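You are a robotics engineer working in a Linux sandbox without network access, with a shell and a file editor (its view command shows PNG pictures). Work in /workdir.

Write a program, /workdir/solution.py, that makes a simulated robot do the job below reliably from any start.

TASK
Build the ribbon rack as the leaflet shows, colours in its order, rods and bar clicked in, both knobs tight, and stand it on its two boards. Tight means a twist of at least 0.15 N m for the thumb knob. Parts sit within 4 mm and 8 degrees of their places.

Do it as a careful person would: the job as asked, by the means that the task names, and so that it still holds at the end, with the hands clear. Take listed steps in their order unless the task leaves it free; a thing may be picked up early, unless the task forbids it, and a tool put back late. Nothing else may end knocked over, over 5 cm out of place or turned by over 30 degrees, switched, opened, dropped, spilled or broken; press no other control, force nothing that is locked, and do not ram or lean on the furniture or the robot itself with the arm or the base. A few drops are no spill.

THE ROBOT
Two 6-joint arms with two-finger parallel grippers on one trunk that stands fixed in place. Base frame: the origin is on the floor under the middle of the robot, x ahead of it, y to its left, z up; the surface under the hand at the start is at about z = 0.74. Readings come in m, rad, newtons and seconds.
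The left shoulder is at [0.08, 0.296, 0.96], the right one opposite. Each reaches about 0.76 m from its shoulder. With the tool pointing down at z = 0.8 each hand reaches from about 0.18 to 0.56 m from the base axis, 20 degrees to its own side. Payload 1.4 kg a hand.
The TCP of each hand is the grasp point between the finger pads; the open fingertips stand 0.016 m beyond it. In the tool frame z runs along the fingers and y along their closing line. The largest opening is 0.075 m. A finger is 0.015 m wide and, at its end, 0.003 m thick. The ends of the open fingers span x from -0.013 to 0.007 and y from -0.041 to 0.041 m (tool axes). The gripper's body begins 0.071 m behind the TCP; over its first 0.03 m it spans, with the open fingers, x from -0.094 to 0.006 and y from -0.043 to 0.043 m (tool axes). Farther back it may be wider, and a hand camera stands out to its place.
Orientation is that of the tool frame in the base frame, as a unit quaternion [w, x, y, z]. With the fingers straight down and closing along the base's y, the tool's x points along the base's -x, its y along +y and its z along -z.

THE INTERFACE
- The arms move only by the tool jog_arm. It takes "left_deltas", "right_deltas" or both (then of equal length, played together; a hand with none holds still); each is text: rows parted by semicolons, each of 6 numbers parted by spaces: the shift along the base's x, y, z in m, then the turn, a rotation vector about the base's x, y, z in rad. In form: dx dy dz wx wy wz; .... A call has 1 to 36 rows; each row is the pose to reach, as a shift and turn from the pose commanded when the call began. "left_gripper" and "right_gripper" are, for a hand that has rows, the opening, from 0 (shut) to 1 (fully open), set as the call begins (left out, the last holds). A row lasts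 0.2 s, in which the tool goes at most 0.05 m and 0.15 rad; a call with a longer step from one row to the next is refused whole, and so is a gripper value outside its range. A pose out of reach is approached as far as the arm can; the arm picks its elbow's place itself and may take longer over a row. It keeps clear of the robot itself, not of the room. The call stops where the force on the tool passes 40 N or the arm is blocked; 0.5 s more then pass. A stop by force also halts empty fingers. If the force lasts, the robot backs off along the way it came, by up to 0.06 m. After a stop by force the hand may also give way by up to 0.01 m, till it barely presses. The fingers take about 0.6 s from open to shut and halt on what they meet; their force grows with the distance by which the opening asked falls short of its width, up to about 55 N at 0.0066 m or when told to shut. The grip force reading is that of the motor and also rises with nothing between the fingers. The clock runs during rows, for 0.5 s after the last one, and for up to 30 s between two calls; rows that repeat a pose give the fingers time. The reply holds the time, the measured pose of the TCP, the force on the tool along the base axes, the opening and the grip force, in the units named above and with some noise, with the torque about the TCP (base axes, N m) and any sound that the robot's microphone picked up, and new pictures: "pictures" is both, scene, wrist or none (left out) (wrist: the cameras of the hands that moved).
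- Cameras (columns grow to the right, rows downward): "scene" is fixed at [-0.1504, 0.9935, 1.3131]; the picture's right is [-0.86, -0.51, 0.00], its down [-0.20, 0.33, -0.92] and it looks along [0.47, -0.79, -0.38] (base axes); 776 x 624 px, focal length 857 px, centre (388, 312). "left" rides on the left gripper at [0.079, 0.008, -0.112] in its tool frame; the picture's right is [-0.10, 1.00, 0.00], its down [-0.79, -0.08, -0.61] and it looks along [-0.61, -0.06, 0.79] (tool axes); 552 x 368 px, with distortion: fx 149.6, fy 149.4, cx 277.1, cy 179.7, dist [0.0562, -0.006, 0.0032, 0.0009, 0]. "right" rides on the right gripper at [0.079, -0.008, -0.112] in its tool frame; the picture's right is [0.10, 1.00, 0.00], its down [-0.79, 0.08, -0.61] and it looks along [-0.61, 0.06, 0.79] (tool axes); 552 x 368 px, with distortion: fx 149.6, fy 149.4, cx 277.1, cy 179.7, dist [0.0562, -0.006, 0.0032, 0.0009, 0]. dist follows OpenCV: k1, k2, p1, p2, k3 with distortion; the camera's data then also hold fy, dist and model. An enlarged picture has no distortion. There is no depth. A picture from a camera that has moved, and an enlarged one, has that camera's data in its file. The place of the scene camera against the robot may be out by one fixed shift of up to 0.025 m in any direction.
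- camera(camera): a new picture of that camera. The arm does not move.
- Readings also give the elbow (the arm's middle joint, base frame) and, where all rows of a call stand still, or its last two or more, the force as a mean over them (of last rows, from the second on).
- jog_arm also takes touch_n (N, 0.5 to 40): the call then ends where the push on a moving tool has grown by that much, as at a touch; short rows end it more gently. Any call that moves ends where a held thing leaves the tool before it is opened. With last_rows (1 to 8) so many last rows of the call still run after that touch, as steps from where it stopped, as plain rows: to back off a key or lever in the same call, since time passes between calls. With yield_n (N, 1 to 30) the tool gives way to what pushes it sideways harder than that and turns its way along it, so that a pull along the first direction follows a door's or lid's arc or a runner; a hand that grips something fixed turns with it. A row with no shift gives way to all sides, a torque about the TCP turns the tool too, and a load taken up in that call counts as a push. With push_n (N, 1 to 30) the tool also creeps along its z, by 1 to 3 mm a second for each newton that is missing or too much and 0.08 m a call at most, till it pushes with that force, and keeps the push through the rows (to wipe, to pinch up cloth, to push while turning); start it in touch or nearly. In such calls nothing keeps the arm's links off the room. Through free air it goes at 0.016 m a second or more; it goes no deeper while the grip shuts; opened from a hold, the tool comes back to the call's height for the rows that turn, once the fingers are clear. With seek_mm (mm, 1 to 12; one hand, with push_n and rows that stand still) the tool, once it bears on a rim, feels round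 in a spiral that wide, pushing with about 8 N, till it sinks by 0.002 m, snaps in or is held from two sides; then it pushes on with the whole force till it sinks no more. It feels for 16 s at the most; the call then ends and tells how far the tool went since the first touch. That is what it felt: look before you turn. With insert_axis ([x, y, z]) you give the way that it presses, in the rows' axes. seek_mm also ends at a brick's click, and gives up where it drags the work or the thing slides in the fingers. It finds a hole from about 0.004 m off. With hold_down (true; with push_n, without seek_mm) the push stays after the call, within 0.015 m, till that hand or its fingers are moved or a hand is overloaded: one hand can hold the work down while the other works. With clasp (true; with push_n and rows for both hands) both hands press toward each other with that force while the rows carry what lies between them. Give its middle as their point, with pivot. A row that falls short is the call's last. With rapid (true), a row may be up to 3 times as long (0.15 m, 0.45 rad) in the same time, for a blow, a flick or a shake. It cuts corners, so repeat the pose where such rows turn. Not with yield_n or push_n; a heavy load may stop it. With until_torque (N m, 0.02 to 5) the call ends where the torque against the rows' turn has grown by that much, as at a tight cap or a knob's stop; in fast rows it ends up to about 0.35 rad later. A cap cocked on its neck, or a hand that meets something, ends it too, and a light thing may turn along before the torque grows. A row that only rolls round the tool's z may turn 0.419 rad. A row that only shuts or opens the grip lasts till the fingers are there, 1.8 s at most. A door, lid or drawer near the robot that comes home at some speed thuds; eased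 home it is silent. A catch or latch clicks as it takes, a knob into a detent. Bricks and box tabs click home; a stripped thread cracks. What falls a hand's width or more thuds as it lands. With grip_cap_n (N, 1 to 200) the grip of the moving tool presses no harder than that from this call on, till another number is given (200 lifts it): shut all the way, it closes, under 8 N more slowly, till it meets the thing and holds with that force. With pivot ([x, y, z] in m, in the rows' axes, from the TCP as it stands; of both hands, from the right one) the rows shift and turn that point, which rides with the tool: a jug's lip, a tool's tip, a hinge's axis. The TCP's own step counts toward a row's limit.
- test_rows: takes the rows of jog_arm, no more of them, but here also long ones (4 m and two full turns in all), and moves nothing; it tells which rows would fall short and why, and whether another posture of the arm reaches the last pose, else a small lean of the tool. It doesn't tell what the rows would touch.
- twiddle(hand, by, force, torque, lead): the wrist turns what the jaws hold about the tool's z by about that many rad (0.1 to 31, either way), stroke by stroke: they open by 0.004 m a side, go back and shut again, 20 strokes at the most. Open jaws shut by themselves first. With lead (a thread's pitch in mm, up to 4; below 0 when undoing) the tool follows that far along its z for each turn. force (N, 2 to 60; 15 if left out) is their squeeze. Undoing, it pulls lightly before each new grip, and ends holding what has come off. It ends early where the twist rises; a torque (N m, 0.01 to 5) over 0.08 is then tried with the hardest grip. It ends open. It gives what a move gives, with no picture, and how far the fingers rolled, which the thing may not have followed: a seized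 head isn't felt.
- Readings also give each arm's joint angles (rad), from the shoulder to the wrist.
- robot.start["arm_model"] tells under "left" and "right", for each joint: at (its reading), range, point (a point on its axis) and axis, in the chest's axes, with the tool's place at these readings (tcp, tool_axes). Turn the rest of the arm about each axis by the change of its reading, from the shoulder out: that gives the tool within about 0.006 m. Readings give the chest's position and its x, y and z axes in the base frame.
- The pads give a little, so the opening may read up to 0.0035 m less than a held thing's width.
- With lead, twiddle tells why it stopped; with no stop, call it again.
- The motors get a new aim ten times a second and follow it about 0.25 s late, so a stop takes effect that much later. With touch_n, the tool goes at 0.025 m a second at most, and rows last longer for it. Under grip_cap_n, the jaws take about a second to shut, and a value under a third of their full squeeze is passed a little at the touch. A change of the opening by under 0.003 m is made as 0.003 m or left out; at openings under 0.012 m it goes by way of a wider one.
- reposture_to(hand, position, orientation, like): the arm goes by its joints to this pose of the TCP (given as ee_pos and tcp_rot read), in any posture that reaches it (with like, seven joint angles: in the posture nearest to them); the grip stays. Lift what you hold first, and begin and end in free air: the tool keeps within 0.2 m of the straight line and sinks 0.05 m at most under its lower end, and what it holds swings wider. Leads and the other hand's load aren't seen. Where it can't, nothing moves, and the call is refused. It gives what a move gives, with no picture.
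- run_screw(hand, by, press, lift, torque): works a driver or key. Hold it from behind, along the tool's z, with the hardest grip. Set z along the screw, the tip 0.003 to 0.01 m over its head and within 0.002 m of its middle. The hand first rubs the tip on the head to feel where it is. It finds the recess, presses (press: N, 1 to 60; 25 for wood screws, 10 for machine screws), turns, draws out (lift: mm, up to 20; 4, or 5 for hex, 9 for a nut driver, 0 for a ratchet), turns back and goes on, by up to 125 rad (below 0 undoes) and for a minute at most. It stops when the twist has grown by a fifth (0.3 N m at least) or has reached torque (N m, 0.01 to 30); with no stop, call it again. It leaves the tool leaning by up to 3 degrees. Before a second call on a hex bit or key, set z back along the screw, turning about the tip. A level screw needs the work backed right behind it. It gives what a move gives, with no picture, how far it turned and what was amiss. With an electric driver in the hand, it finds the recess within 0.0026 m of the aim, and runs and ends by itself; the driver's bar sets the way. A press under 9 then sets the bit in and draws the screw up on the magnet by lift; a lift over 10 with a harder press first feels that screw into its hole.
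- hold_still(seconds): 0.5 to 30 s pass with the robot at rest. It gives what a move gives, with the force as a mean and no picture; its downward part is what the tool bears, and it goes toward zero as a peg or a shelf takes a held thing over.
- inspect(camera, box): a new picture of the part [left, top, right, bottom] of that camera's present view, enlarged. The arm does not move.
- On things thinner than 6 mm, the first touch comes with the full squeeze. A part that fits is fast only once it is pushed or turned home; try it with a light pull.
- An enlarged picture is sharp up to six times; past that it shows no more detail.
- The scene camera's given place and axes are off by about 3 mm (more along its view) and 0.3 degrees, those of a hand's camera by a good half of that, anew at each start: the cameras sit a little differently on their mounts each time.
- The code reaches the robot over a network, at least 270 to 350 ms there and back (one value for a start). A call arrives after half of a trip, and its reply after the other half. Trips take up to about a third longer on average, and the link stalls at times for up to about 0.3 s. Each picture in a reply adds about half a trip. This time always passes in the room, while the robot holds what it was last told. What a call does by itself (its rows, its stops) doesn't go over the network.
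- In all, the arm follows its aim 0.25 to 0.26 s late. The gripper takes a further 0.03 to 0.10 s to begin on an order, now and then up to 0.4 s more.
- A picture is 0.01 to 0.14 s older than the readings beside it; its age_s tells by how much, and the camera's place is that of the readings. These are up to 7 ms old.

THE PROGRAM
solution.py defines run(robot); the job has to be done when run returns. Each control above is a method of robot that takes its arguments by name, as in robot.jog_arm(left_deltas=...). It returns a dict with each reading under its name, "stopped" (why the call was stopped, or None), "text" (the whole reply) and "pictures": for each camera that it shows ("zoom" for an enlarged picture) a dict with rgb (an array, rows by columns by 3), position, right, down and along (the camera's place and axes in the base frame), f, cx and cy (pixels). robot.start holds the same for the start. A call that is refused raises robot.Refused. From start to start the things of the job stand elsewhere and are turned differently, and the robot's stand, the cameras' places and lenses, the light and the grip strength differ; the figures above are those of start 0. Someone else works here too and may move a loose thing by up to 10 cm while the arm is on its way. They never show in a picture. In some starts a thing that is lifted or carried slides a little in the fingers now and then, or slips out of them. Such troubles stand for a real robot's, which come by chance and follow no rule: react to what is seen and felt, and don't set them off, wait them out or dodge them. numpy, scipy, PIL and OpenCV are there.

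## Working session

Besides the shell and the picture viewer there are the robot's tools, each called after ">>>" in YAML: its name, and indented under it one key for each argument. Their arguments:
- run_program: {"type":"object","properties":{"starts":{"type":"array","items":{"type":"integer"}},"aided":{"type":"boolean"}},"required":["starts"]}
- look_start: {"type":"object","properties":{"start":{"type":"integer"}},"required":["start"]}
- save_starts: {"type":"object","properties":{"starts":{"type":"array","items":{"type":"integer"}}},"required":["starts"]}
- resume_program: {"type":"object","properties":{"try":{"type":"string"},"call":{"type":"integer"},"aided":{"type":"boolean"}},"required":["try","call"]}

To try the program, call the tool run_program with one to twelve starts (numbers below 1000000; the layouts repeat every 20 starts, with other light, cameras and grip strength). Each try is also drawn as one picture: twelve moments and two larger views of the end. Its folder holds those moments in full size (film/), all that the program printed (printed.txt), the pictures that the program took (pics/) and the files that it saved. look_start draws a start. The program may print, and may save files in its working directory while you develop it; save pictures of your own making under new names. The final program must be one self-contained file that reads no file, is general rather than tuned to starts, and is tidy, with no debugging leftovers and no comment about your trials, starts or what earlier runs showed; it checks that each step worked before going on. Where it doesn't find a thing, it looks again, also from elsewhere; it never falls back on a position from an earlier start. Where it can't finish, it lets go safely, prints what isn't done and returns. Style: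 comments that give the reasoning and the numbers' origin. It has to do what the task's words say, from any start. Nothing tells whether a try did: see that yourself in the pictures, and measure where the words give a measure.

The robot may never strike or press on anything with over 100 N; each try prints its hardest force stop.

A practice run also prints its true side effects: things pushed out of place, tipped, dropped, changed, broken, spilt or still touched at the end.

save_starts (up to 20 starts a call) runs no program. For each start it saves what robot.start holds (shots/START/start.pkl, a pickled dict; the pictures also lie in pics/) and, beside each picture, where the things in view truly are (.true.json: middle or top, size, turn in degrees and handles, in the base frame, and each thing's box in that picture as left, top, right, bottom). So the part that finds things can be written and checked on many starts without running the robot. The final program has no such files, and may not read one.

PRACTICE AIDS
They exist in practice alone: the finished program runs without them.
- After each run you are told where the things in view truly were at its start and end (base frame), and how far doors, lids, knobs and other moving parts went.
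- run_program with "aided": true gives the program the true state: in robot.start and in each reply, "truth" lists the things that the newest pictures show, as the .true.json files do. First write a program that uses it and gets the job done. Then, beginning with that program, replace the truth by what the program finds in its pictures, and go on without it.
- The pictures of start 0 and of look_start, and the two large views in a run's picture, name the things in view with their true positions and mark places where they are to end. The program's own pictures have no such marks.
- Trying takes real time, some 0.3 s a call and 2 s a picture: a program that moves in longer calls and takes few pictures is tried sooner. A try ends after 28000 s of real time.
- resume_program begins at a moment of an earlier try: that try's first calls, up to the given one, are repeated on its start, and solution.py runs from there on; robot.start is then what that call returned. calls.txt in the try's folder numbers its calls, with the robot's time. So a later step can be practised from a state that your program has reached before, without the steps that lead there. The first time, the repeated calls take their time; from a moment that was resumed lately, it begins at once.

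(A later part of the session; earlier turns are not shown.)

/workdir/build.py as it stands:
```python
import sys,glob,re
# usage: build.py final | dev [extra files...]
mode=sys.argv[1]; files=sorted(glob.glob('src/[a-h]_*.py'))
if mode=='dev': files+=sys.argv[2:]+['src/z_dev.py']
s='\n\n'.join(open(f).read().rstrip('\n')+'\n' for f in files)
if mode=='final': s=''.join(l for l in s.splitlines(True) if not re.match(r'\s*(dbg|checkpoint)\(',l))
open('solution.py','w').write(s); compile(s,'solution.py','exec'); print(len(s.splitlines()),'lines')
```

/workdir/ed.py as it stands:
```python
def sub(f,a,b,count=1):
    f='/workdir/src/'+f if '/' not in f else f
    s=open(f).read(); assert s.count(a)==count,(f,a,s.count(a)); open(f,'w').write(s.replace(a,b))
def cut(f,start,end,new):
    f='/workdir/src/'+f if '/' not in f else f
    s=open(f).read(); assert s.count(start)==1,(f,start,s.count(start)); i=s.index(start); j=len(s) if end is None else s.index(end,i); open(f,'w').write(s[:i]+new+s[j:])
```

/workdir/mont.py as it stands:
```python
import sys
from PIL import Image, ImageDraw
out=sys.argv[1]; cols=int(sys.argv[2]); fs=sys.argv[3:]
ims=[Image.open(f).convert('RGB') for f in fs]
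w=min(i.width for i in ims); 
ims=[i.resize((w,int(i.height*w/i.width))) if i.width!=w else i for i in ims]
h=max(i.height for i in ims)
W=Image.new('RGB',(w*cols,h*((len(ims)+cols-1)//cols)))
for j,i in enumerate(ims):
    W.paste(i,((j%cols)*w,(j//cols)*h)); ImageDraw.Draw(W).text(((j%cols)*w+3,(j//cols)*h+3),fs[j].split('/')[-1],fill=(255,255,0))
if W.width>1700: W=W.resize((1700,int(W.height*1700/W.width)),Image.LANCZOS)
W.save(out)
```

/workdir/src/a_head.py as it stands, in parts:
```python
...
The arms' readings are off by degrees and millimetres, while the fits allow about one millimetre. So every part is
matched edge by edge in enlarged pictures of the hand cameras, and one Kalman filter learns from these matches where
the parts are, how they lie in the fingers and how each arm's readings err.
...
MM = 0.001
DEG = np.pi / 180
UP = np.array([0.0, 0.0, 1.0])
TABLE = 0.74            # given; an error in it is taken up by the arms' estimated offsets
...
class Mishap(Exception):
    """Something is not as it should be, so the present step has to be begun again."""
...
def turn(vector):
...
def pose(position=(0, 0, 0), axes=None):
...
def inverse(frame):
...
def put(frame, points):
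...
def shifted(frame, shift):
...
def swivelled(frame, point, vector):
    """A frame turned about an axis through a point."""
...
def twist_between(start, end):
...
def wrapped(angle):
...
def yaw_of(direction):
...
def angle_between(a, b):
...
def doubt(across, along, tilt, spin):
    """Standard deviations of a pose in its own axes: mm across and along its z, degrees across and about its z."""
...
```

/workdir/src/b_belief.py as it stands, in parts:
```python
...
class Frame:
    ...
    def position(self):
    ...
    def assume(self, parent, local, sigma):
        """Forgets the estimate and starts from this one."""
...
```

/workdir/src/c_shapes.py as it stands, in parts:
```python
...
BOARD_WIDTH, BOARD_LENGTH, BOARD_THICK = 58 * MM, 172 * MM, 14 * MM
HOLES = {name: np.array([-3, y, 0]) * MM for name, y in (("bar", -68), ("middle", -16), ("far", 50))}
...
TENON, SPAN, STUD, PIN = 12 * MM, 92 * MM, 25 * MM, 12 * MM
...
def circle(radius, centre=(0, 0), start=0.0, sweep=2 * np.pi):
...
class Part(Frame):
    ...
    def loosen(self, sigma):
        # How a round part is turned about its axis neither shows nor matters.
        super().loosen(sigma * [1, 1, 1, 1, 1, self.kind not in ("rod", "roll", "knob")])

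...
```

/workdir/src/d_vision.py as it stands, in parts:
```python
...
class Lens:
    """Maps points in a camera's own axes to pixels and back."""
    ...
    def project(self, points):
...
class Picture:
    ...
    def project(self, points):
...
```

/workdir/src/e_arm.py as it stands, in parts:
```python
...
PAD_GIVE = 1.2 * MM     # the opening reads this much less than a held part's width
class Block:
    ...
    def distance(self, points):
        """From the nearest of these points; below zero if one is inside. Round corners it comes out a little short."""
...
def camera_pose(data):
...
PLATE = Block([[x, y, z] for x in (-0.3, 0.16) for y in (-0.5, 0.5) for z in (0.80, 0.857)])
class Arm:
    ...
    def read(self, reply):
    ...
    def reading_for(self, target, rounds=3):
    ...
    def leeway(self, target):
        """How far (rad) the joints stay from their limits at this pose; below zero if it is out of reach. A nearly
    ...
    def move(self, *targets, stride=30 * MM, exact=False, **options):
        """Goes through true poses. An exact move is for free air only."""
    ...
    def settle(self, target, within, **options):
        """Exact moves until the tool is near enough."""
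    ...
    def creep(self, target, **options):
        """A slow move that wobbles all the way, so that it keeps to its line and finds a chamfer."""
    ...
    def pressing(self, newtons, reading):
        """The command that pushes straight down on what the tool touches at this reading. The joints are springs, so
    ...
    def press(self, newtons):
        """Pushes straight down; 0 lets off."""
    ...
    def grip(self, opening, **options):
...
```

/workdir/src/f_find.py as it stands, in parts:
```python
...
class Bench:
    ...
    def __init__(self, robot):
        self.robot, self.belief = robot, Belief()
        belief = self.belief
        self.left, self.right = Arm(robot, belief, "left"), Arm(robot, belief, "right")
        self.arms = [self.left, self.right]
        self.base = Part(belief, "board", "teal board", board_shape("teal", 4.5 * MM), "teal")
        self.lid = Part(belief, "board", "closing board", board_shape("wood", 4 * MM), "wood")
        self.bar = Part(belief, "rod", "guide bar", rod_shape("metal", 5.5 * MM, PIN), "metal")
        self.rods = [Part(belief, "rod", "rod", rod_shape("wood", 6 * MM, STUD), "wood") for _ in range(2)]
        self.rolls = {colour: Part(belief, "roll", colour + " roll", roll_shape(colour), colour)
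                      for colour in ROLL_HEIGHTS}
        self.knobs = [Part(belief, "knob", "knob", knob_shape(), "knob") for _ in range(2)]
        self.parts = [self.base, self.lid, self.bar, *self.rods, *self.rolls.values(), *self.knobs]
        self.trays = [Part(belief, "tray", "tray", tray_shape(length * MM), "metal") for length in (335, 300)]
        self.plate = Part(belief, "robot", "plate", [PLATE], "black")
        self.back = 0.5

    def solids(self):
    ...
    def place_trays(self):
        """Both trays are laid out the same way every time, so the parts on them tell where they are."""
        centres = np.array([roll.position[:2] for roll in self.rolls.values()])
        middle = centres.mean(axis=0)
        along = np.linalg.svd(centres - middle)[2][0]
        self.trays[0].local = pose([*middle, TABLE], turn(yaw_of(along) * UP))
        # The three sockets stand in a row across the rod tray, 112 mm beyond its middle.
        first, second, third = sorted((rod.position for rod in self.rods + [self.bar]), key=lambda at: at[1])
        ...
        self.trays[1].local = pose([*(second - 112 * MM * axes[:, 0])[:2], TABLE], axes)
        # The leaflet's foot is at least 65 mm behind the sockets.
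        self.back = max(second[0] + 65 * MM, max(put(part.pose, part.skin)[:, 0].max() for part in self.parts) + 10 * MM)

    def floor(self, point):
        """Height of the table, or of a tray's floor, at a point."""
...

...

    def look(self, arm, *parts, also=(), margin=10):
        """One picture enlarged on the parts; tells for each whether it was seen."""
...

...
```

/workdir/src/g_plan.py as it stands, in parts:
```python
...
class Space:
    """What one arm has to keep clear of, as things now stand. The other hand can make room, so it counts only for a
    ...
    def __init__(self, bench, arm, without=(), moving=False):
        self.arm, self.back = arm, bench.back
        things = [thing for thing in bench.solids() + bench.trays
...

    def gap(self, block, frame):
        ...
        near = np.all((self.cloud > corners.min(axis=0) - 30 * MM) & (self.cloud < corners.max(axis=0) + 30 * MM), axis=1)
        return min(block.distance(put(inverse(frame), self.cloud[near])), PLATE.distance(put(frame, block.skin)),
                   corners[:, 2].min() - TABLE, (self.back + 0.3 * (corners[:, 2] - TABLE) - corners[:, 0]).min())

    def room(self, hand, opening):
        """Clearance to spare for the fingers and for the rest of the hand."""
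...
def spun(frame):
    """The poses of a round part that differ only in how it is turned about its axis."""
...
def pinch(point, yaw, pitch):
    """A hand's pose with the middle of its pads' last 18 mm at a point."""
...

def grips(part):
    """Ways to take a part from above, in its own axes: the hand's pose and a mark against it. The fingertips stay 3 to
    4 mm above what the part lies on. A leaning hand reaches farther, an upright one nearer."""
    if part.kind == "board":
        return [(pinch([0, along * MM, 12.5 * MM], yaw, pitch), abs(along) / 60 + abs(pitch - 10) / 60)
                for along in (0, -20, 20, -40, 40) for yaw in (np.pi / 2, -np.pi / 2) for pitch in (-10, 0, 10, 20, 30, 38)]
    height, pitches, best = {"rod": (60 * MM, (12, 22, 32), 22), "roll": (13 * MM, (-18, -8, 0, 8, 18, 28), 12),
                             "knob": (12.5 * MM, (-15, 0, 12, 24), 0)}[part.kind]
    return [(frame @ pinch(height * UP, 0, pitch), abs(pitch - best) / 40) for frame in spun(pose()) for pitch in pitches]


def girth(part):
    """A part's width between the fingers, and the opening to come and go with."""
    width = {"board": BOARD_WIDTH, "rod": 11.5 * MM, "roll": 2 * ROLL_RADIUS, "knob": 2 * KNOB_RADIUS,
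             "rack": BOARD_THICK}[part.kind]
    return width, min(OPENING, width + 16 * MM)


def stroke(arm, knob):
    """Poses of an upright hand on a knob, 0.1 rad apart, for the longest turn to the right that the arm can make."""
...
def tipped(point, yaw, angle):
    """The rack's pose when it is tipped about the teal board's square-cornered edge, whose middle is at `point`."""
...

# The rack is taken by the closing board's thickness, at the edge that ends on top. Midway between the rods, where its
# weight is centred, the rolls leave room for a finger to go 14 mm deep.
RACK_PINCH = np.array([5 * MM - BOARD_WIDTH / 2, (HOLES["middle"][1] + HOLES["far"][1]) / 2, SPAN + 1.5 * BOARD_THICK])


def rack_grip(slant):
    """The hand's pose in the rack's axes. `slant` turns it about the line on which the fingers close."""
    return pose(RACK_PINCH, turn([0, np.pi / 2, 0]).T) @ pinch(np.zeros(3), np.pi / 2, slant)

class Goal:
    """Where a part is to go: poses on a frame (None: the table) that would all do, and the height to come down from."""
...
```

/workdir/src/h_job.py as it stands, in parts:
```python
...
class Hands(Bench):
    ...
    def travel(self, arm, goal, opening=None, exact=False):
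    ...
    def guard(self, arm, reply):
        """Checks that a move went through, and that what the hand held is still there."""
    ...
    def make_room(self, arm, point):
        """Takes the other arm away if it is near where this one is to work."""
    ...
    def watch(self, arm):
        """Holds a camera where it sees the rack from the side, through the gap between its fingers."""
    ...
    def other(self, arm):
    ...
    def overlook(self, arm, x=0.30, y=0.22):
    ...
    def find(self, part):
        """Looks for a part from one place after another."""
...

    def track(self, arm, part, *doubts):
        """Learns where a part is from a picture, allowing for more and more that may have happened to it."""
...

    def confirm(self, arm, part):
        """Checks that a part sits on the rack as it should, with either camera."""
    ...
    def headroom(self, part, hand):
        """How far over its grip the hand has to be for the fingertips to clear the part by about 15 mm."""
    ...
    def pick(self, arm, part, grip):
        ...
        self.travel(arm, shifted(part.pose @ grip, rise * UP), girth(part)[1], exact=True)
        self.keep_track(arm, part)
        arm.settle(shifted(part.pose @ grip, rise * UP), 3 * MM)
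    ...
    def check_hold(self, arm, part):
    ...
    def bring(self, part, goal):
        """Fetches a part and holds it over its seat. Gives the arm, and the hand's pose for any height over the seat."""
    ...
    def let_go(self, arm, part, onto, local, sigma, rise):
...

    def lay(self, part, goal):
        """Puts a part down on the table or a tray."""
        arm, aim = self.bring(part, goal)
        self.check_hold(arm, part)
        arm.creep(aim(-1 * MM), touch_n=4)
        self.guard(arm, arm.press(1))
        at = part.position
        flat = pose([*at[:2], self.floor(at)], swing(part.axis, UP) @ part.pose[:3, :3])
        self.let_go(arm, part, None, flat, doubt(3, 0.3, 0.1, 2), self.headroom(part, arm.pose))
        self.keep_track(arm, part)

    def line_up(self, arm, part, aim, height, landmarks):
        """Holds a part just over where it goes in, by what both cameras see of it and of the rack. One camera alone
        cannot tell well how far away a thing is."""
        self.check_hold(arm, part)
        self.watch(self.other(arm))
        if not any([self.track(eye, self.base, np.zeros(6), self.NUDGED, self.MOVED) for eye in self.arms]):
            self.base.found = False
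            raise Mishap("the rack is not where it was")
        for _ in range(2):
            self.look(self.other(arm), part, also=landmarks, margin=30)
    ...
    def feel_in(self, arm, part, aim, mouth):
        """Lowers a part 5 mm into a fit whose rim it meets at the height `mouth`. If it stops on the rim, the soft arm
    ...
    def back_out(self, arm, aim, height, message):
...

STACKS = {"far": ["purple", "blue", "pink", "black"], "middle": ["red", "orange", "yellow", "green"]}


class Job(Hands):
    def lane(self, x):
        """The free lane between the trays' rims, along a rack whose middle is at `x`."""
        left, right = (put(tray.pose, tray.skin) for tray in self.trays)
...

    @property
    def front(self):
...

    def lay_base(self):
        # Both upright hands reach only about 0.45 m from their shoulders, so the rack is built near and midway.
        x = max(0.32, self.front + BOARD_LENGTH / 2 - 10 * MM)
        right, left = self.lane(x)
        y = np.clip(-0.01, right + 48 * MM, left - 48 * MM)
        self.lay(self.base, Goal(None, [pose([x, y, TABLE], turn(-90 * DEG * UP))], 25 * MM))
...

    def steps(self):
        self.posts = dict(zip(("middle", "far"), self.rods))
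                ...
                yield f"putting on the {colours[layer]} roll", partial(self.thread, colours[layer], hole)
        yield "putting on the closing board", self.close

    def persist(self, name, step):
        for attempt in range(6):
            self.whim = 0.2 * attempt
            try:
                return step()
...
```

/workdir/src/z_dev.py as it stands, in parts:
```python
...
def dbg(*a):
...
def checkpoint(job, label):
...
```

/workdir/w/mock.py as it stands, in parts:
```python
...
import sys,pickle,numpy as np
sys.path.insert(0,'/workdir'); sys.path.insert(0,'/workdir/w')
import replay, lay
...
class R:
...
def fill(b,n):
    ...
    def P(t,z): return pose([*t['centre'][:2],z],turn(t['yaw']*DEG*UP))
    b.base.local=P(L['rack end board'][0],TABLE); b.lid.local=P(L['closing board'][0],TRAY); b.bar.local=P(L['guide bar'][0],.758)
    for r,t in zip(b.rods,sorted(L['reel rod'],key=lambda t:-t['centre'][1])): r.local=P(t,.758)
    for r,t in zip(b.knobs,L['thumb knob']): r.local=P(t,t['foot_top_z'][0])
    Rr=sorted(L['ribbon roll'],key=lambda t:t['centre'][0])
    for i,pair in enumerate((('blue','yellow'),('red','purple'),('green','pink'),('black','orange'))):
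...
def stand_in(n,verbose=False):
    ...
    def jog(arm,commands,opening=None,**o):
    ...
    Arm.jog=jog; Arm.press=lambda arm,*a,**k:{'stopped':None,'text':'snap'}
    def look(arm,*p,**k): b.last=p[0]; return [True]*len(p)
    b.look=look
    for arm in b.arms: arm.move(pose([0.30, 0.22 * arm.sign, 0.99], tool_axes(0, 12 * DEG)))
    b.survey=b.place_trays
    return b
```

```bash
cd /workdir && cat > w/e2.py <<'E'
import sys; sys.path.insert(0,'/workdir')
from ed import *
cut('g_plan.py','# The rack is taken by','class Goal:','''# The rack is taken by the closing board's thickness, at the edge that ends on top. Midway between the rods, where its
# weight is centred, the rolls leave room for a finger to go 14 mm deep.
RACK_PINCH = np.array([5 * MM - BOARD_WIDTH / 2, (HOLES["middle"][1] + HOLES["far"][1]) / 2, SPAN + 1.5 * BOARD_THICK])
RACK_GRIP = pose(RACK_PINCH, turn([0, -np.pi / 2, 0])) @ pinch(np.zeros(3), np.pi / 2, 5)


''')
sub('c_shapes.py','''        # How a round part is turned about its axis neither shows nor matters.
''','''        if self.parent is None:
            # On the table, across and along mean level and upright, however the part lies.
            sigma = np.sqrt(np.kron(np.eye(2), self.local[:3, :3].T ** 2) @ sigma ** 2)
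        # How a round part is turned about its axis neither shows nor matters.
''')
cut('h_job.py','    def track(self','    def confirm(','''    def track(self, arm, part, *doubts, also=()):
        """Learns where a part is from a picture, allowing for more and more that may have happened to it."""
        before = self.belief.cov.copy()
        for sigma in doubts:
            part.loosen(sigma)
            if self.look(arm, part, margin=10 + 1500 * sigma[0])[0]:
                return True
        self.belief.cov = before
        return False

    def keep_track(self, part, *arms):
        """Looks at a part on the table with these cameras; at least one has to see it."""
        if not any([self.track(arm, part, np.zeros(6), self.NUDGED, self.MOVED) for arm in arms]):
            part.found = False
            raise Mishap(f"the {part.name} is not where it was")

'''.replace(', also=()',''))
sub('h_job.py','self.keep_track(arm, part)','self.keep_track(part, arm)',3)
sub('h_job.py','''        if not any([self.track(eye, self.base, np.zeros(6), self.NUDGED, self.MOVED) for eye in self.arms]):
            self.base.found = False
            raise Mishap("the rack is not where it was")
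''','''        self.keep_track(self.base, *self.arms)
''')
cut('h_job.py','    def lay(self','    def line_up(','''    def lay(self, part, goal):
        """Puts a part down on the table or a tray."""
        arm, aim = self.bring(part, goal)
        self.check_hold(arm, part)
        self.set_down(arm, part, aim(0) @ part.local)

    def set_down(self, arm, part, seat):
        arm.creep(shifted(seat, -1.5 * MM * UP) @ inverse(part.local), touch_n=4)
        self.guard(arm, arm.press(1))
        seat = pose([*part.position[:2], seat[2, 3]], seat[:3, :3])
        self.let_go(arm, part, None, seat, doubt(3, 0.3, 0.1, 2), self.headroom(part, arm.pose))
        self.keep_track(part, arm)

''')
sub('h_job.py','''    def lay_base(self):
        # Both upright hands reach only about 0.45 m from their shoulders, so the rack is built near and midway.
        x = max(0.32, self.front + BOARD_LENGTH / 2 - 10 * MM)
        right, left = self.lane(x)
''','''    def lay_base(self):
        x, right, left = self.lane()
''')
cut('h_job.py','    def lane(self','    @property','''    def lane(self):
        """How far ahead the rack's middle is to be, and the y of the trays' rims to its right and left. Both upright
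        hands reach only about 0.45 m from their shoulders, so it is kept near."""
        x = max(0.32, self.front + BOARD_LENGTH / 2 - 10 * MM)
        left, right = (put(tray.pose, tray.skin) for tray in self.trays)
        left, right = (rim[np.abs(rim[:, 0] - x) < BOARD_LENGTH / 2 + 5 * MM, 1] for rim in (left, right))
        return x, right.max(), left.min()

''')
sub('h_job.py','''    def steps(self):''','''    def cap(self, knob, hole):
        rod, tip = self.posts[hole], STUD - BOARD_THICK
        seat = pose((SPAN + BOARD_THICK) * UP)
        arm, aim = self.bring(knob, Goal(rod, spun(seat), tip + 15 * MM))
        self.line_up(arm, knob, aim, tip + 4 * MM, [self.base, self.lid, rod])
        if not self.feel_in(arm, knob, aim, tip):
            self.back_out(arm, aim, tip + 15 * MM, "the knob did not go onto its stud")
        # The thread takes hold about 4 mm above the board.
        self.guard(arm, arm.creep(aim(3 * MM)))
        self.base.loosen(doubt(1, 0, 0, 1))
        self.let_go(arm, knob, rod, shifted(seat, 4 * MM * UP), doubt(0.2, 1, 0.5, 0), self.headroom(knob, arm.pose))
        self.confirm(arm, knob)

    def tighten(self, knob):
        """Screws a knob down stroke by stroke. The hand pushes down as it turns, as only the table's friction keeps
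        the rack from turning along."""
        if not self.base.found:
            self.find(self.base)
        arm = max((self.right, self.left), key=lambda arm: len(stroke(arm, knob)))
        self.make_room(arm, knob.position)
        self.travel(arm, shifted(stroke(arm, knob)[0], 25 * MM * UP), 45 * MM, exact=True)
        twist = 0
        # Four turns of 1 mm take about eight strokes.
        for _ in range(24):
            self.keep_track(self.base, arm)
            self.look(arm, knob, margin=20)
            hands = stroke(arm, knob)
            arm.settle(hands[0], 1 * MM)
            arm.grip(0)
            dbg("stroke", len(hands), "gap", (knob.local[2, 3] - SPAN - BOARD_THICK) * 1e3)
            if abs(arm.width + PAD_GIVE - girth(knob)[0]) < 2.5 * MM:
                twist = self.twist(arm, knob, len(hands) - 1, seated=twist > 0.1)
            arm.press(0)
            arm.grip(45 * MM)
            self.base.loosen(doubt(2, 0, 0, 3))
            knob.loosen(doubt(0, 0.5, 0, 0))
            if twist >= TIGHT:
                arm.move(shifted(arm.pose, 25 * MM * UP), stride=15 * MM)
                self.keep_track(self.base, arm)
                self.look(arm, knob, margin=20)
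                dbg("tight, gap", (knob.local[2, 3] - SPAN - BOARD_THICK) * 1e3)
                if knob.local[2, 3] > SPAN + BOARD_THICK + 1.5 * MM:
                    raise Mishap("the knob stuck before it was down")
                return
            here = np.argmin([np.linalg.norm(twist_between(arm.pose, hand)[3:]) for hand in hands])
            self.guard(arm, arm.move(*hands[here:0:-12], hands[0]))
        raise Mishap("the knob does not get tight")

    def twist(self, arm, knob, count, seated):
        """Turns a gripped knob by up to `count` tenths of a radian: quickly until it seats, and then bit by bit under
        a harder push until it is tight. Gives the last twist felt."""
        arm.press(10)
        start, twists = arm.pose, [0, 0]
        path = [arm.reading_for(swivelled(start, knob.position, -step / 10 * UP)) for step in range(1, count + 1)]
        if not seated:
            rows = [arm.pressing(10, reading) for reading in path]
            if not arm.jog(rows[:34] + rows[:34][-1:] * 2, until_torque=0.12)["stopped"]:
                return 0
        here = np.argmin([np.linalg.norm(twist_between(arm.reading, reading)[3:]) for reading in path])
        # Under 30 N the rack begins to turn along at about 0.28 N m.
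        self.guard(arm, arm.press(30))
        for reading in path[here + 1:]:
            self.guard(arm, arm.jog([arm.pressing(30, reading)] * 4))
            twists.append(arm.torque[2])
            dbg("twist", arm.torque, arm.force)
            if min(twists[-2:]) >= TIGHT:
                break
        return min(twists[-2:])

    def take_rack(self, arm):
        """Gets the rack into the hand, 15 mm above the table."""
        rack = self.base

        def hand(back):
            return rack.pose @ swivelled(RACK_GRIP, RACK_PINCH, [0, lean, 0]) @ pose([0, 0, -back])

        # While the rack lies flat, this grip needs a level hand, which the wrist cannot quite give. So the hand leans,
        # grips lightly, and lets the rack swing into line with its fingers as it lifts.
        for lean in np.arange(0, 21, 2) * DEG:
            if min(arm.leeway(hand(0)), arm.leeway(hand(30 * MM))) > 0.25:
                break
        dbg("lean", lean / DEG)
        self.watch(self.other(arm))
        self.travel(arm, hand(30 * MM), girth(rack)[1], exact=True)
        for back in (22 * MM, 0):
            self.keep_track(rack, *self.arms)
            self.guard(arm, arm.move(hand(back), exact=True, touch_n=6))
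        self.keep_track(rack, arm)
        arm.settle(hand(0), 1.2 * MM, touch_n=6)
        arm.grip(0, grip_cap_n=10)
        arm.move(shifted(arm.pose, (15 * MM + BOARD_WIDTH * np.sin(lean)) * UP), stride=3 * MM)
        arm.grip(0, grip_cap_n=200)
        rack.assume(arm, inverse(RACK_GRIP), doubt(3, 1, 1.5, 3))
        self.guard(arm, arm.move(arm.pose))
        self.check_hold(arm, rack)

    def stand_up(self):
        """Tips the rack to the right, onto the boards' square-cornered edges, and sets it down between the trays."""
        arm, rack = self.left, self.base
        rack.kind = rack.name = "rack"
        if not rack.found:
            self.find(rack)
        if rack.parent is not arm:
            self.take_rack(arm)
        x, right, left = self.lane()
        spot = np.array([x, min(left - 20 * MM, max(0.07, right + 140 * MM)), TABLE])
        edge, yaw = put(rack.pose, [BOARD_WIDTH / 2, 0, 0]), yaw_of(rack.pose[:3, 1]) - np.pi / 2
        # The edge gets over its spot in the first half of the turn, so a slip would leave the rack between the trays.
        angles = np.linspace(angle_between(rack.axis, UP), np.pi / 2, 13)[1:]
        path = [tipped(edge + share * (spot + 15 * MM * UP - edge), yaw - share * wrapped(yaw + np.pi / 2), angle)
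                for share, angle in zip(np.minimum(np.arange(1, 13) / 6, 1), angles)]
        self.guard(arm, arm.move(*(frame @ inverse(rack.local) for frame in path), exact=True))
        self.check_hold(arm, rack)
        self.look(self.other(arm), rack, margin=20)
        seat = tipped(spot, -np.pi / 2, np.pi / 2)
        self.guard(arm, arm.move(shifted(seat, 7 * MM * UP) @ inverse(rack.local), exact=True))
        self.set_down(arm, rack, seat)

    def steps(self):''')
sub('h_job.py','''        yield "putting on the closing board", self.close
''','''        yield "putting on the closing board", self.close
        for knob, hole in zip(self.knobs, STACKS):
            yield f"putting a knob on the {hole} rod", partial(self.cap, knob, hole)
            yield f"tightening the {hole} knob", partial(self.tighten, knob)
        yield "standing the rack up", self.stand_up
''')
sub('h_job.py','''

class Job(Hands):''','''TIGHT = 0.23    # N m; 0.15 is asked for, and the reading has some 0.03 of noise and as much of friction in it


class Job(Hands):''')
sub('h_job.py','''"middle": ["red", "orange", "yellow", "green"]}TIGHT''','''"middle": ["red", "orange", "yellow", "green"]}
TIGHT''') if '"green"]}TIGHT' in open('/workdir/src/h_job.py').read() else None
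E
python w/e2.py && python build.py dev && grep -n -B2 -A3 "^TIGHT" src/h_job.py && cd w && sed -i 's/    b.survey=b.place_trays/    b.survey=b.place_trays; Job.twist=lambda *a,**k:0.3/' mock.py && python pl.py q 0 1 2 4 5 11
```

```text
1798 lines
269-
270-STACKS = {"far": ["purple", "blue", "pink", "black"], "middle": ["red", "orange", "yellow", "green"]}
271:TIGHT = 0.23    # N m; 0.15 is asked for, and the reading has some 0.03 of noise and as much of friction in it
272-
273-
274-class Job(Hands):
0 14s [320. -10.] l0 r22 r32 r32 l18 l18 l18 l18 l18 l8 l18 l8 r10 r12 FAIL tightening the far knob: the knob stuck before it was down
1 18s [320. -13.] r0*6 r22 r32 r32 l18 r8 l28 l18 l18 r18 l18 l8 r10 r0 FAIL tightening the far knob: the knob stuck before it was down
2 14s [339. -10.] r10 r22 r32 r32 l18 l18 r18 l18 l18 l18 l18 l8 r10 r12 FAIL tightening the far knob: the knob stuck before it was down
4 14s [320. -10.] l10 r22 r32 r32 l18 l18 r18 l18 l18 l8 l18 l8 r10 r0 FAIL tightening the far knob: the knob stuck before it was down
5 61s [320. -18.] r0 r22 r32 r32 r18 l18 l-18 l18 l18 l-18 l18 l28 r10 FAIL putting a knob on the far rod: the knob cannot be reached
11 14s [320. -18.] r0 r22 r32 r32 r18 r8 l-18 l18 l18 l-18 l28 l28 r10 r0 FAIL tightening the far knob: the knob stuck before it was down
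```

```bash
cd /workdir/w && python - <<'E'
s=open('mock.py').read()
s=s.replace("Job.twist=lambda *a,**k:0.3","Job.twist=lambda j,arm,knob,*a,**k:(setattr(knob,'local',pose((SPAN+BOARD_THICK)*UP)),0.3)[1]")
s=s.replace("b.last=p[0]; return","b.last=p[0]; return")
open('mock.py','w').write(s)
E
nproc; (for g in "0 1 2 3" "4 6 7 8" "9 10 11 12" "13 14 15 16" "17 18 19"; do python pl.py q $g > pl_$(echo $g|cut -d' ' -f1).txt 2>&1 & done; wait); cat pl_*.txt; rm pl_*.txt; python lay.py | sed -n '7p;20p'
```

```text
2
0 40s [320.  70.] l0 r22 r32 r32 l18 l18 l18 l18 l18 l8 l18 l8 r10 r12 r0
1 50s [320.  15.] r0*6 r22 r32 r32 l18 r8 l28 l18 l18 r18 l18 l8 r10 r0 r0
2 40s [339.  70.] r10 r22 r32 r32 l18 l18 r18 l18 l18 l18 l18 l8 r10 r12 r0
3 44s [320.  97.] r0*6 r22 r32 r32 l18 l18 l18 l18 l18 l8 l28 l8 r0 r12 r12
13 137s [320. -10.] r-0*7 r22 r32 r32 l18 l18 l18 l28 l18 l8 l28 l8 r10 FAIL putting a knob on the far rod: the knob cannot be reached
14 110s [320. -10.] r0 r22 r32 r32 l18 r18 l-18 l18 l18 l-18 l18 l8 r10 r0 FAIL putting a knob on the middle rod: the knob cannot be reached
15 17s [320.  70.] r0*6 r22 r32 r32 l18 l18 r28 l28 l18 l8 l28 l8 r10 r12 r0
16 13s [320.  70.] l0 r22 r32 r32 l18 l18 l-18 l18 l18 l-18 l18 l8 r10 r-15 r0
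17 43s [320.  70.] r0 r22 r32 r32 l18 l18 r18 l18 l18 l8 l28 l8 r10 r0 r0
18 107s [548. -35.] FAIL laying the teal board: the teal board cannot be reached
19 38s [320.  70.] r0 r22 r32 r32 l18 r18 l-18 l18 l18 l-18 l18 l8 r10 r-15 r0
4 128s [320. -10.] l10 r22 r32 r32 l18 l18 r18 l18 l18 l8 l18 l8 r10 r0 FAIL putting a knob on the middle rod: the knob cannot be reached
6 38s [320.  70.] l0 r22 r32 r32 l18 l18 l-18 l28 l18 l-18 l28 l8 r10 r12 r0
7 31s [320.  70.] l0 r22 r32 r32 l18 l18 l-18 l18 l18 l-18 l18 l8 r10 r0 r0
8 25s [320.  85.] l0 r22 r32 r32 l18 l18 r28 l18 l18 l8 l18 l8 r10 r12 r0
9 163s [320. -10.] l-10 r22 r32 r32 l18 l18 l-18 l18 l18 l-18 l18 l8 r10 FAIL putting a knob on the far rod: the knob cannot be reached
10 32s [320.  47.] r0 r22 r32 r32 l18 l18 l-18 l28 l18 l-18 l28 l8 r10 r-15 r0
11 24s [320.  10.] r0 r22 r32 r32 r18 r8 l-18 l18 l18 l-18 l28 l28 r10 r0 r-15
12 49s [320. -10.] l0 r22 r32 r32 l18 l18 l18 l18 l18 l8 l18 l8 r10 FAIL putting a knob on the far rod: the knob cannot be reached
5 base [ 0.42 -0.09] -11.0 rolls x 0.22-0.47 y 0.07-0.17 lid [ 0.31 -0.26] bar [ 0.45 -0.23] knobs [ 0.5  -0.43  0.75] [ 0.31 -0.44  0.75]
18 base [ 0.55 -0.04] -139.0 rolls x 0.32-0.57 y 0.14-0.25 lid [ 0.39 -0.21] bar [ 0.53 -0.19] knobs [ 0.4  -0.27  0.75] [ 0.41 -0.32  0.75]
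```

```bash
cd /workdir/w && python - <<'E'
from mock import *
for n in range(20):
    b=Job(R(n)); L=fill(b,n); b.place_trays()
    print(n,'back %.3f'%b.back,'knobs',*[(k.position*1e3).round() for k in b.knobs],'in tray frame',*[(put(inverse(b.trays[1].pose),k.position)[:2]*1e3).round() for k in b.knobs], sorted(set(L)-{'rack end board','closing board','ribbon roll','reel rod','thumb knob','guide bar'}))
E
cd .. && python mont.py w/m.png 3 shots/4/pics/*scene.png shots/5/pics/*scene.png shots/9/pics/*scene.png shots/12/pics/*scene.png shots/13/pics/*scene.png shots/18/pics/*scene.png
```

```text
0 back 0.598 knobs [ 399. -260.  744.] [ 471. -236.  744.] in tray frame [-23. -72.] [ 49. -49.] ['reel tray']
1 back 0.585 knobs [ 501. -438.  740.] [ 464. -338.  744.] in tray frame [  98. -144.] [ 58. -45.] ['rod tray']
2 back 0.611 knobs [ 476. -271.  744.] [ 347. -383.  740.] in tray frame [ 45. -44.] [ -84. -156.] ['reel tray']
3 back 0.571 knobs [ 331. -195.  744.] [ 457. -189.  744.] in tray frame [-62. -62.] [ 63. -54.] ['reel tray']
4 back 0.574 knobs [ 358. -264.  740.] [ 551. -317.  740.] in tray frame [ -26. -103.] [ 171. -137.] ['reel tray']
5 back 0.523 knobs [ 500. -433.  740.] [ 306. -444.  740.] in tray frame [ 148. -146.] [ -46. -147.] ['reel tray']
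6 back 0.501 knobs [ 361. -250.  744.] [ 256. -360.  740.] in tray frame [ 39. -38.] [ -66. -148.] ['reel tray']
7 back 0.545 knobs [ 361. -332.  740.] [ 297. -339.  740.] in tray frame [  -1. -135.] [ -65. -145.] ['reel tray']
8 back 0.583 knobs [ 406. -242.  744.] [ 281. -351.  740.] in tray frame [ 11. -73.] [ -95. -201.] ['reel tray']
9 back 0.539 knobs [ 516. -335.  740.] [ 352. -377.  740.] in tray frame [ 187. -100.] [  22. -136.] ['rod tray']
10 back 0.519 knobs [ 238. -280.  744.] [ 360. -405.  740.] in tray frame [-104.  -55.] [  18. -180.] ['reel tray']
11 back 0.522 knobs [ 319. -436.  740.] [ 234. -450.  740.] in tray frame [ -26. -131.] [-111. -145.] ['reel tray']
12 back 0.566 knobs [ 543. -440.  740.] [ 412. -464.  740.] in tray frame [ 171. -172.] [  42. -204.] ['reel tray']
13 back 0.556 knobs [ 533. -364.  740.] [ 436. -414.  740.] in tray frame [ 163. -133.] [  65. -181.] ['rod tray']
14 back 0.537 knobs [ 289. -419.  740.] [ 514. -342.  740.] in tray frame [ -58. -172.] [ 169. -102.] ['reel tray']
15 back 0.560 knobs [ 321. -240.  744.] [ 358. -369.  740.] in tray frame [-63. -35.] [ -31. -165.] ['reel tray']
16 back 0.526 knobs [ 235. -332.  740.] [ 250. -247.  744.] in tray frame [-109. -144.] [-97. -59.] ['reel tray']
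17 back 0.572 knobs [ 489. -392.  740.] [ 314. -276.  744.] in tray frame [  94. -137.] [-81. -21.] ['rod tray']
18 back 0.626 knobs [ 396. -269.  744.] [ 408. -319.  744.] in tray frame [-27. -19.] [-18. -70.] ['reel tray']
19 back 0.521 knobs [ 237. -412.  740.] [ 316. -369.  740.] in tray frame [ -96. -200.] [ -20. -152.] ['reel tray']
```

View /workdir/w/m.png

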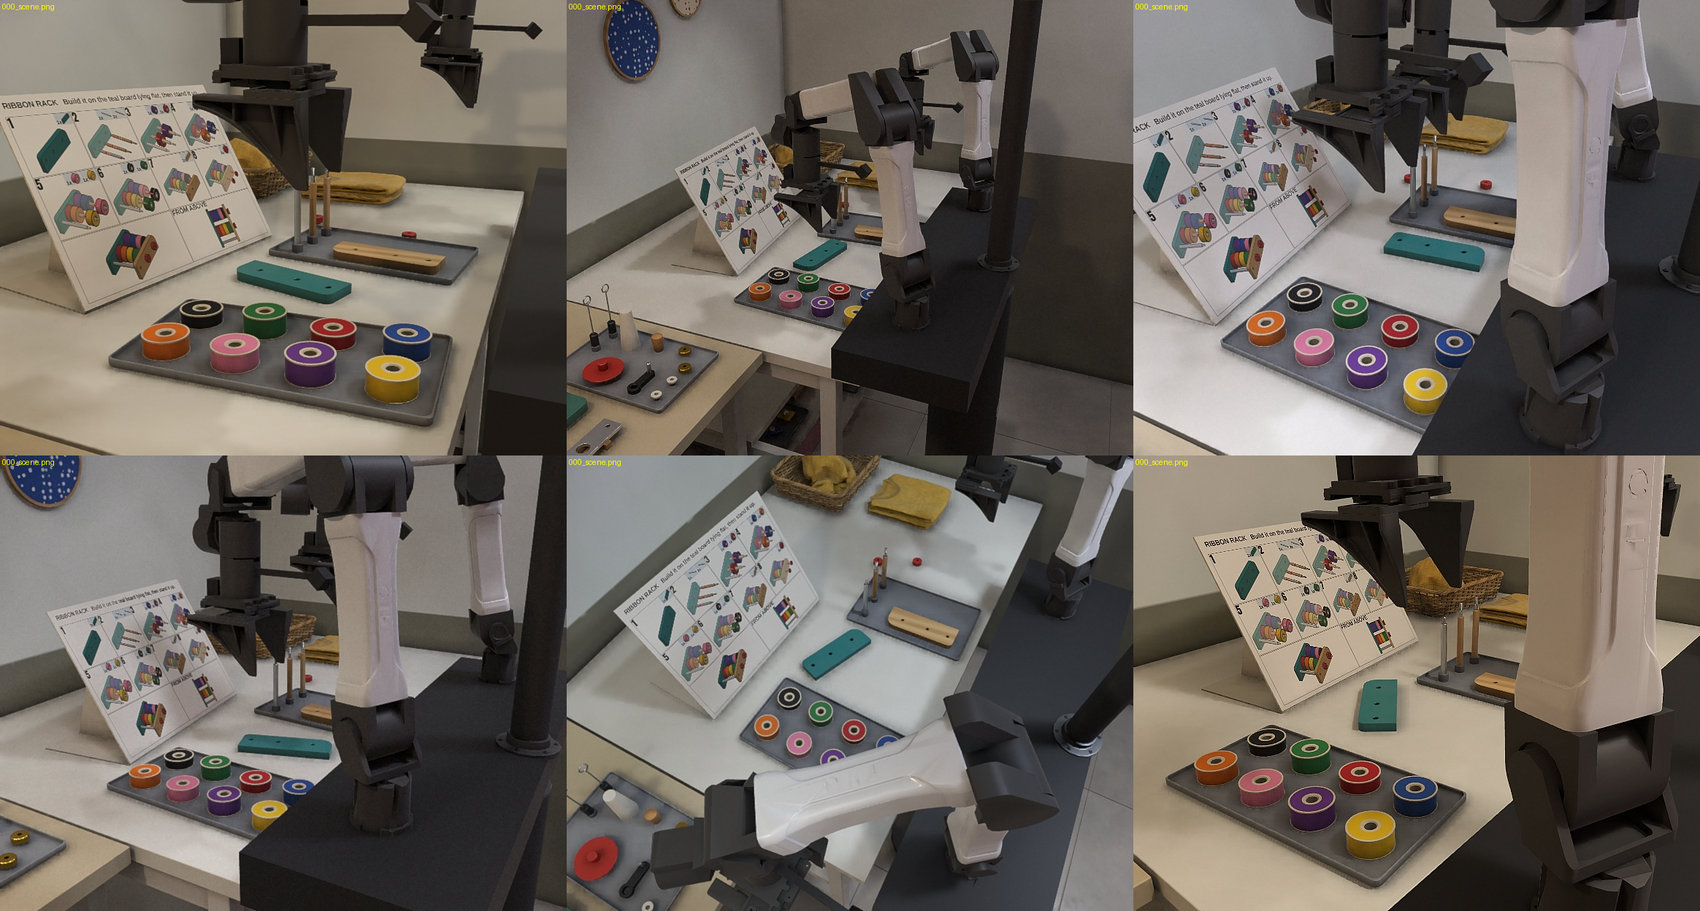

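```bash
cd /workdir/w && cat > lf.py <<'E'
from mock import *
tiles=[]
for n in range(20):
    b=Job(R(n)); L=fill(b,n); b.place_trays()
    st=b.robot.start; T=b.trays[1].pose; mid=put(T,[.112,0,0])
    # top view about the middle socket: up = +x, left = +y ; 1 px = 2 mm
    xs=mid[0]+np.arange(110,-40,-1)*.002; ys=mid[1]+np.arange(260,-110,-1)*.002
    P=np.stack([*np.meshgrid(xs,ys,indexing='ij'),np.full((len(xs),len(ys)),TABLE)],-1)
    d=st['pictures']['scene']; px=Lens(d).project(put(inverse(camera_pose(d)),P)).astype(np.float32)
    im=cv2.remap(np.ascontiguousarray(d['rgb']),px[...,0],px[...,1],cv2.INTER_LINEAR)
    for r in b.rods+[b.bar,b.base]+b.knobs: cv2.circle(im,(int((ys[0]-r.position[1])/.002),int((xs[0]-r.position[0])/.002)),2,(255,0,255),-1)
    cv2.line(im,(0,int((xs[0]-b.back)/.002)),(370,int((xs[0]-b.back)/.002)),(0,255,0),1); cv2.line(im,(260,0),(260,150),(0,255,255),1)
    cv2.putText(im,str(n),(2,12),0,.5,(255,255,0)); tiles.append(im)
cv2.imwrite('m.png',np.vstack([np.hstack(tiles[i:i+4]) for i in range(0,20,4)])[...,::-1])
E
python lf.py
```

```text
(no output)
```

View /workdir/w/m.png

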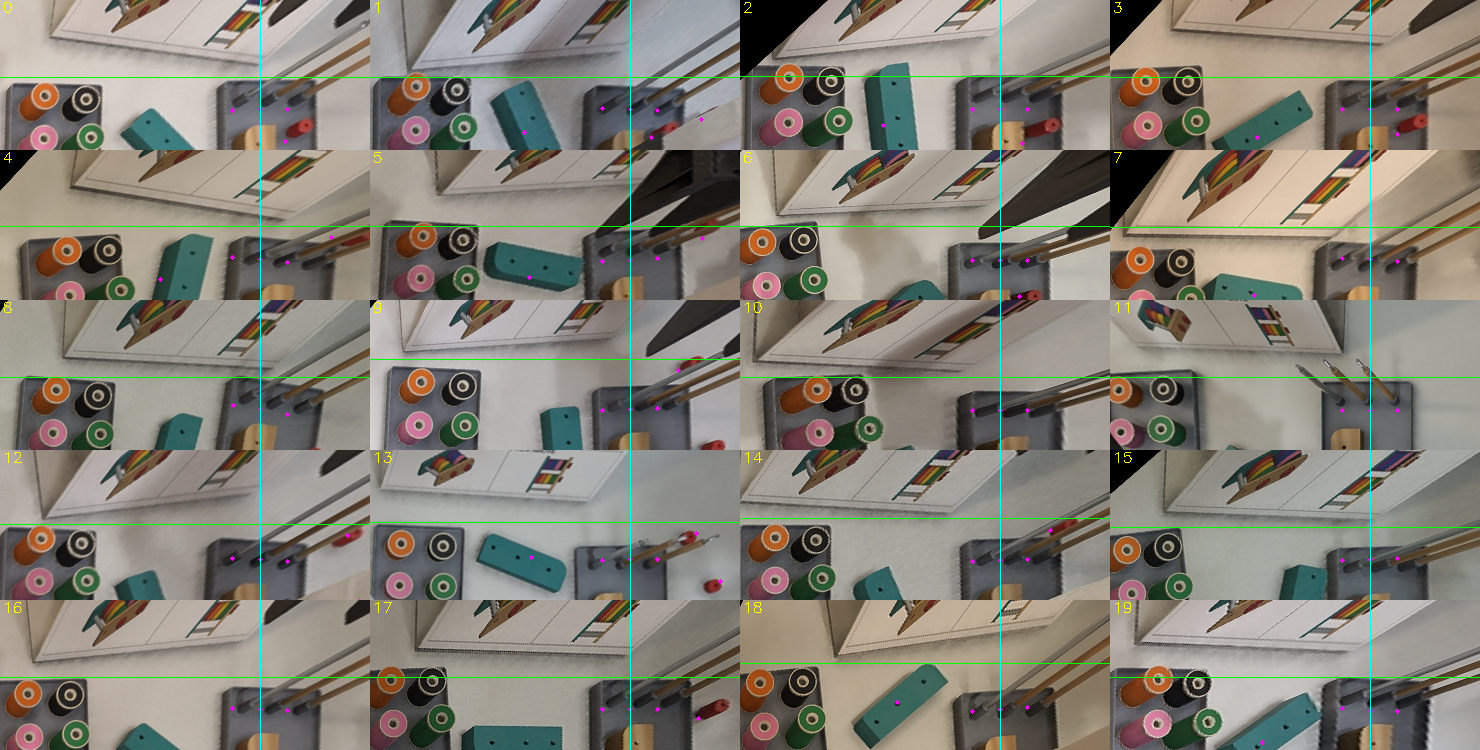

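```bash
cd /workdir && cat > w/e2.py <<'E'
import sys; sys.path.insert(0,'/workdir')
from ed import *
sub('f_find.py','''        self.back = 0.5
''','''        self.leaflet = (0.5, -0.3)      # x of its foot and y of its right end, at the least
''')
sub('f_find.py','''        # The leaflet's foot is at least 65 mm behind the sockets.
        self.back = max(second[0] + 65 * MM, max(put(part.pose, part.skin)[:, 0].max() for part in self.parts) + 10 * MM)
''','''        # The leaflet stands at least 65 mm behind the sockets and ends at most 100 mm to the right of the middle one.
        end = second[1] - 100 * MM
        points = np.concatenate([put(part.pose, part.skin) for part in self.parts])
        self.leaflet = (max(second[0] + 65 * MM, points[points[:, 1] > end + 150 * MM, 0].max() + 10 * MM), end)
''')
sub('g_plan.py','self.arm, self.back = arm, bench.back','self.arm, self.leaflet = arm, bench.leaflet')
sub('g_plan.py','''        return min(block.distance(put(inverse(frame), self.cloud[near])), PLATE.distance(put(frame, block.skin)),
                   corners[:, 2].min() - TABLE, (self.back + 0.3 * (corners[:, 2] - TABLE) - corners[:, 0]).min())
''','''        (foot, end), skin = self.leaflet, np.r_[corners, put(frame, block.skin)]
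        return min(block.distance(put(inverse(frame), self.cloud[near])), PLATE.distance(skin), skin[:, 2].min() - TABLE,
                   np.maximum(foot + 0.3 * (skin[:, 2] - TABLE) - skin[:, 0], end - skin[:, 1]).min())
''')
E
python w/e2.py && python build.py dev && cd w && cat > t.py <<'E'
from mock import *
b=stand_in(18); b.place_trays(); print(b.leaflet)
part=b.base
for arm in b.arms:
    sp=Space(b,arm)
    for along in (-70,-60,-40,0,40,60):
      for yaw in (np.pi/2,-np.pi/2):
        for pitch in (10,20,25,30,34,38):
            h=part.pose@pinch([0,along*MM,12.5*MM],yaw,pitch); l=min(arm.leeway(h),arm.leeway(shifted(h,.03*UP)))
            if l>0: print(arm.side,along,round(yaw,1),pitch,'%.2f'%l,np.array(sp.room(h,.074))*1e3)
E
python t.py
```

```text
1801 lines
(np.float64(0.6263693888785898), np.float64(-0.34099999999999997))
left -70 1.6 10 0.10 [ 0.83 35.45]
left -70 1.6 20 0.63 [-0.02 49.6 ]
left -70 1.6 25 0.80 [-0.33 56.25]
left -70 1.6 30 0.95 [-0.54 26.22]
left -70 1.6 34 1.06 [-0.66  8.84]
left -70 1.6 38 1.16 [-0.71  1.4 ]
left -60 1.6 20 0.54 [-0.02 43.04]
left -60 1.6 25 0.73 [-0.33 50.28]
left -60 1.6 30 0.89 [-0.54 26.22]
left -60 1.6 34 1.00 [-0.66 12.57]
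left -60 1.6 38 1.10 [-0.71  5.17]
left -40 1.6 20 0.32 [-0.02 29.92]
left -40 1.6 25 0.56 [-0.33 37.16]
left -40 1.6 30 0.74 [-0.54 26.22]
left -40 1.6 34 0.87 [-0.66 26.22]
left -40 1.6 38 0.98 [-0.71  7.97]
left 0 1.6 25 0.02 [-0.33 10.92]
left 0 1.6 30 0.37 [-0.54 18.19]
left 0 1.6 34 0.55 [-0.66 24.  ]
left 0 1.6 38 0.70 [-0.71 15.29]
left 40 1.6 38 0.30 [-0.71  3.53]
```

```bash
cd /workdir && cat > w/e2.py <<'E'
import sys; sys.path.insert(0,'/workdir')
from ed import *
cut('g_plan.py','def grips(part):','def girth(','''def grips(part):
    """Ways to take a part from above, in its own axes: the hand's pose and a mark against it. A leaning hand reaches
    farther, an upright one nearer."""
    def at(along, height, yaw, pitch):
        # The fingertips' lowest corner stays 3 to 4 mm above what the part lies on.
        return pinch(np.array([0, along, height + 4.5 * abs(np.sin(pitch * DEG))]) * MM, yaw, pitch)

    if part.kind == "board":
        return [(at(along, 12.5, yaw, pitch), abs(along) / 60 + abs(pitch - 10) / 60)
                for along in (0, -20, 20, -40, 40) for yaw in (np.pi / 2, -np.pi / 2) for pitch in (-10, 0, 10, 20, 30, 38)]
    height, pitches, best = {"rod": (58, (12, 22, 32), 22), "roll": (12.5, (-18, -8, 0, 8, 18, 28), 12),
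                             "knob": (12.5, (-15, 0, 12, 24), 0)}[part.kind]
    return [(frame @ at(0, height, 0, pitch), abs(pitch - best) / 40) for frame in spun(pose()) for pitch in pitches]


''')
E
python w/e2.py && python build.py dev && cd w && (for g in "0 1 2 3 4 5 6 7 8 9" "10 11 12 13 14 15 16 17 18 19"; do python pl.py q $g > pl_$(echo $g|cut -d' ' -f1).txt 2>&1 & done; wait); cat pl_*.txt; rm pl_*.txt
```

```text
1805 lines
0 22s [320.  70.] l0 r22 r32 r32 l18 l18 r28 l18 l18 l18 l18 l18 r10 r12 r12
1 28s [320.  15.] r-10*6 r22 r32 r32 l18 r18 l28 l18 l18 r18 l18 l8 r10 r12 r12
2 21s [339.  70.] r20 r22 r32 r32 l18 l18 r18 l18 l18 l18 l18 l18 r10 r12 r12
3 24s [320.  97.] r-0*6 r22 r32 r32 l18 l18 l18 l18 l18 l18 l28 l8 r0 r12 r12
4 23s [320.  81.] l10 r22 r32 r32 l18 l18 r18 l18 l18 l18 l18 l18 r10 r12 r0
5 25s [320.  10.] r0 r22 r32 r32 r18 l18 l-18 l18 l18 l-18 l18 l28 r10 r0 r12
6 18s [320.  70.] l10 r22 r32 r32 l18 l18 l-18 l28 l18 l-18 l28 l18 r10 r12 r0
7 17s [320.  70.] l0 r22 r32 r32 l18 l18 l-18 l18 l18 l-18 l18 l18 r10 r12 r0
8 18s [320.  85.] l10 r22 r32 r32 l18 l18 r28 l18 l18 l18 l18 l8 r10 r12 r0
9 66s [320. -10.] l-10 r22 r32 r32 l18 l18 l-18 l28 l18 l-18 l28 l18 r10 FAIL putting a knob on the far rod: the knob cannot be reached
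10 20s [320.  47.] r10 r22 r32 r32 l18 l18 l-18 l28 l18 l-18 l28 l18 r10 r-15 r12
11 21s [320.  10.] r10 r22 r32 r32 r18 r8 l-18 l18 l18 l-18 l28 l28 r10 r12 r-15
12 22s [320.  46.] l0 r22 r32 r32 l18 l18 l18 l18 l18 l8 l28 l18 r10 r12 r12
13 22s [320.  67.] l38 r22 r32 r32 l18 l18 l18 l28 l18 l8 l28 l18 r10 r0 r12
14 86s [320. -10.] r10 r22 r32 r32 l18 r18 l-18 l28 l18 l-18 l28 l18 r10 r12 FAIL putting a knob on the middle rod: the knob cannot be reached
15 20s [320.  70.] r-10*6 r22 r32 r32 l18 l18 r28 l28 l18 l18 l28 l18 r10 r12 r12
16 16s [320.  70.] l0 r22 r32 r32 l18 l18 l-18 l18 l18 l-18 l18 l18 r10 r-15 r0
17 17s [320.  70.] r10 r22 r32 r32 l18 l18 r18 l18 l18 l18 l28 l18 r10 r12 r12
18 15s [342.  70.] l38 r22 r32 r32 l18 l18 l18 l18 l18 l18 l28 l18 r10 r12 r12
19 16s [320.  70.] r0 r22 r32 r32 l18 r18 l-18 l18 l18 l-18 l28 l18 r10 r-15 r12
```

```bash
cd /workdir && cat > w/e2.py <<'E'
import sys; sys.path.insert(0,'/workdir')
from ed import *
cut('f_find.py',"        # The leaflet stands at least","    def floor(",'''        # The leaflet stands at least 65 mm behind the sockets, ends at most 100 mm to the right of the middle one, and
        # leaves room for a hand beside a knob that lies that far back.
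        others = [put(part.pose, part.skin)[:, 0].max() + 10 * MM for part in self.parts if part.kind != "knob"]
        beside = [knob.position[1] + 85 * MM for knob in self.knobs if knob.position[0] > second[0]]
        self.leaflet = (max(second[0] + 65 * MM, *others), max([second[1] - 100 * MM, *beside]))

''')
E
python w/e2.py && python build.py dev && cd w && (for g in "9 4 5" "14 12 13"; do python pl.py q $g > pl_$(echo $g|cut -d' ' -f1).txt 2>&1 & done; wait); cat pl_*.txt; rm pl_*.txt; cd ..; cat > w/x_full.py <<'E'
def run(robot):
    job = Job(robot)
    for name, step in job.steps():
        checkpoint(job, name.replace(" ", "_"))
        job.persist(name, step)
    checkpoint(job, "end")
    for arm in job.arms: job.make_room(arm, [0.3, 0.22 * arm.sign]); job.overlook(arm)
E
python build.py dev w/x_full.py
```

```text
1806 lines
14 17s [320.  70.] r10 r22 r32 r32 l18 r18 l-18 l28 l18 l-18 l28 l18 r10 r12 r12
12 16s [320.  46.] l0 r22 r32 r32 l18 l18 l18 l18 l18 l8 l28 l18 r10 r12 r12
13 15s [320.  67.] l38 r22 r32 r32 l18 l18 l18 l28 l18 l8 l28 l18 r10 r12 r12
9 15s [320.  68.] l-10 r22 r32 r32 l18 l18 l-18 l28 l18 l-18 l28 l18 r10 r12 r12
4 17s [320.  81.] l10 r22 r32 r32 l18 l18 r18 l18 l18 l18 l18 l18 r10 r12 r12
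5 16s [320.  10.] r0 r22 r32 r32 r18 l18 l-18 l18 l18 l-18 l18 l28 r10 r12 r12
1815 lines
```

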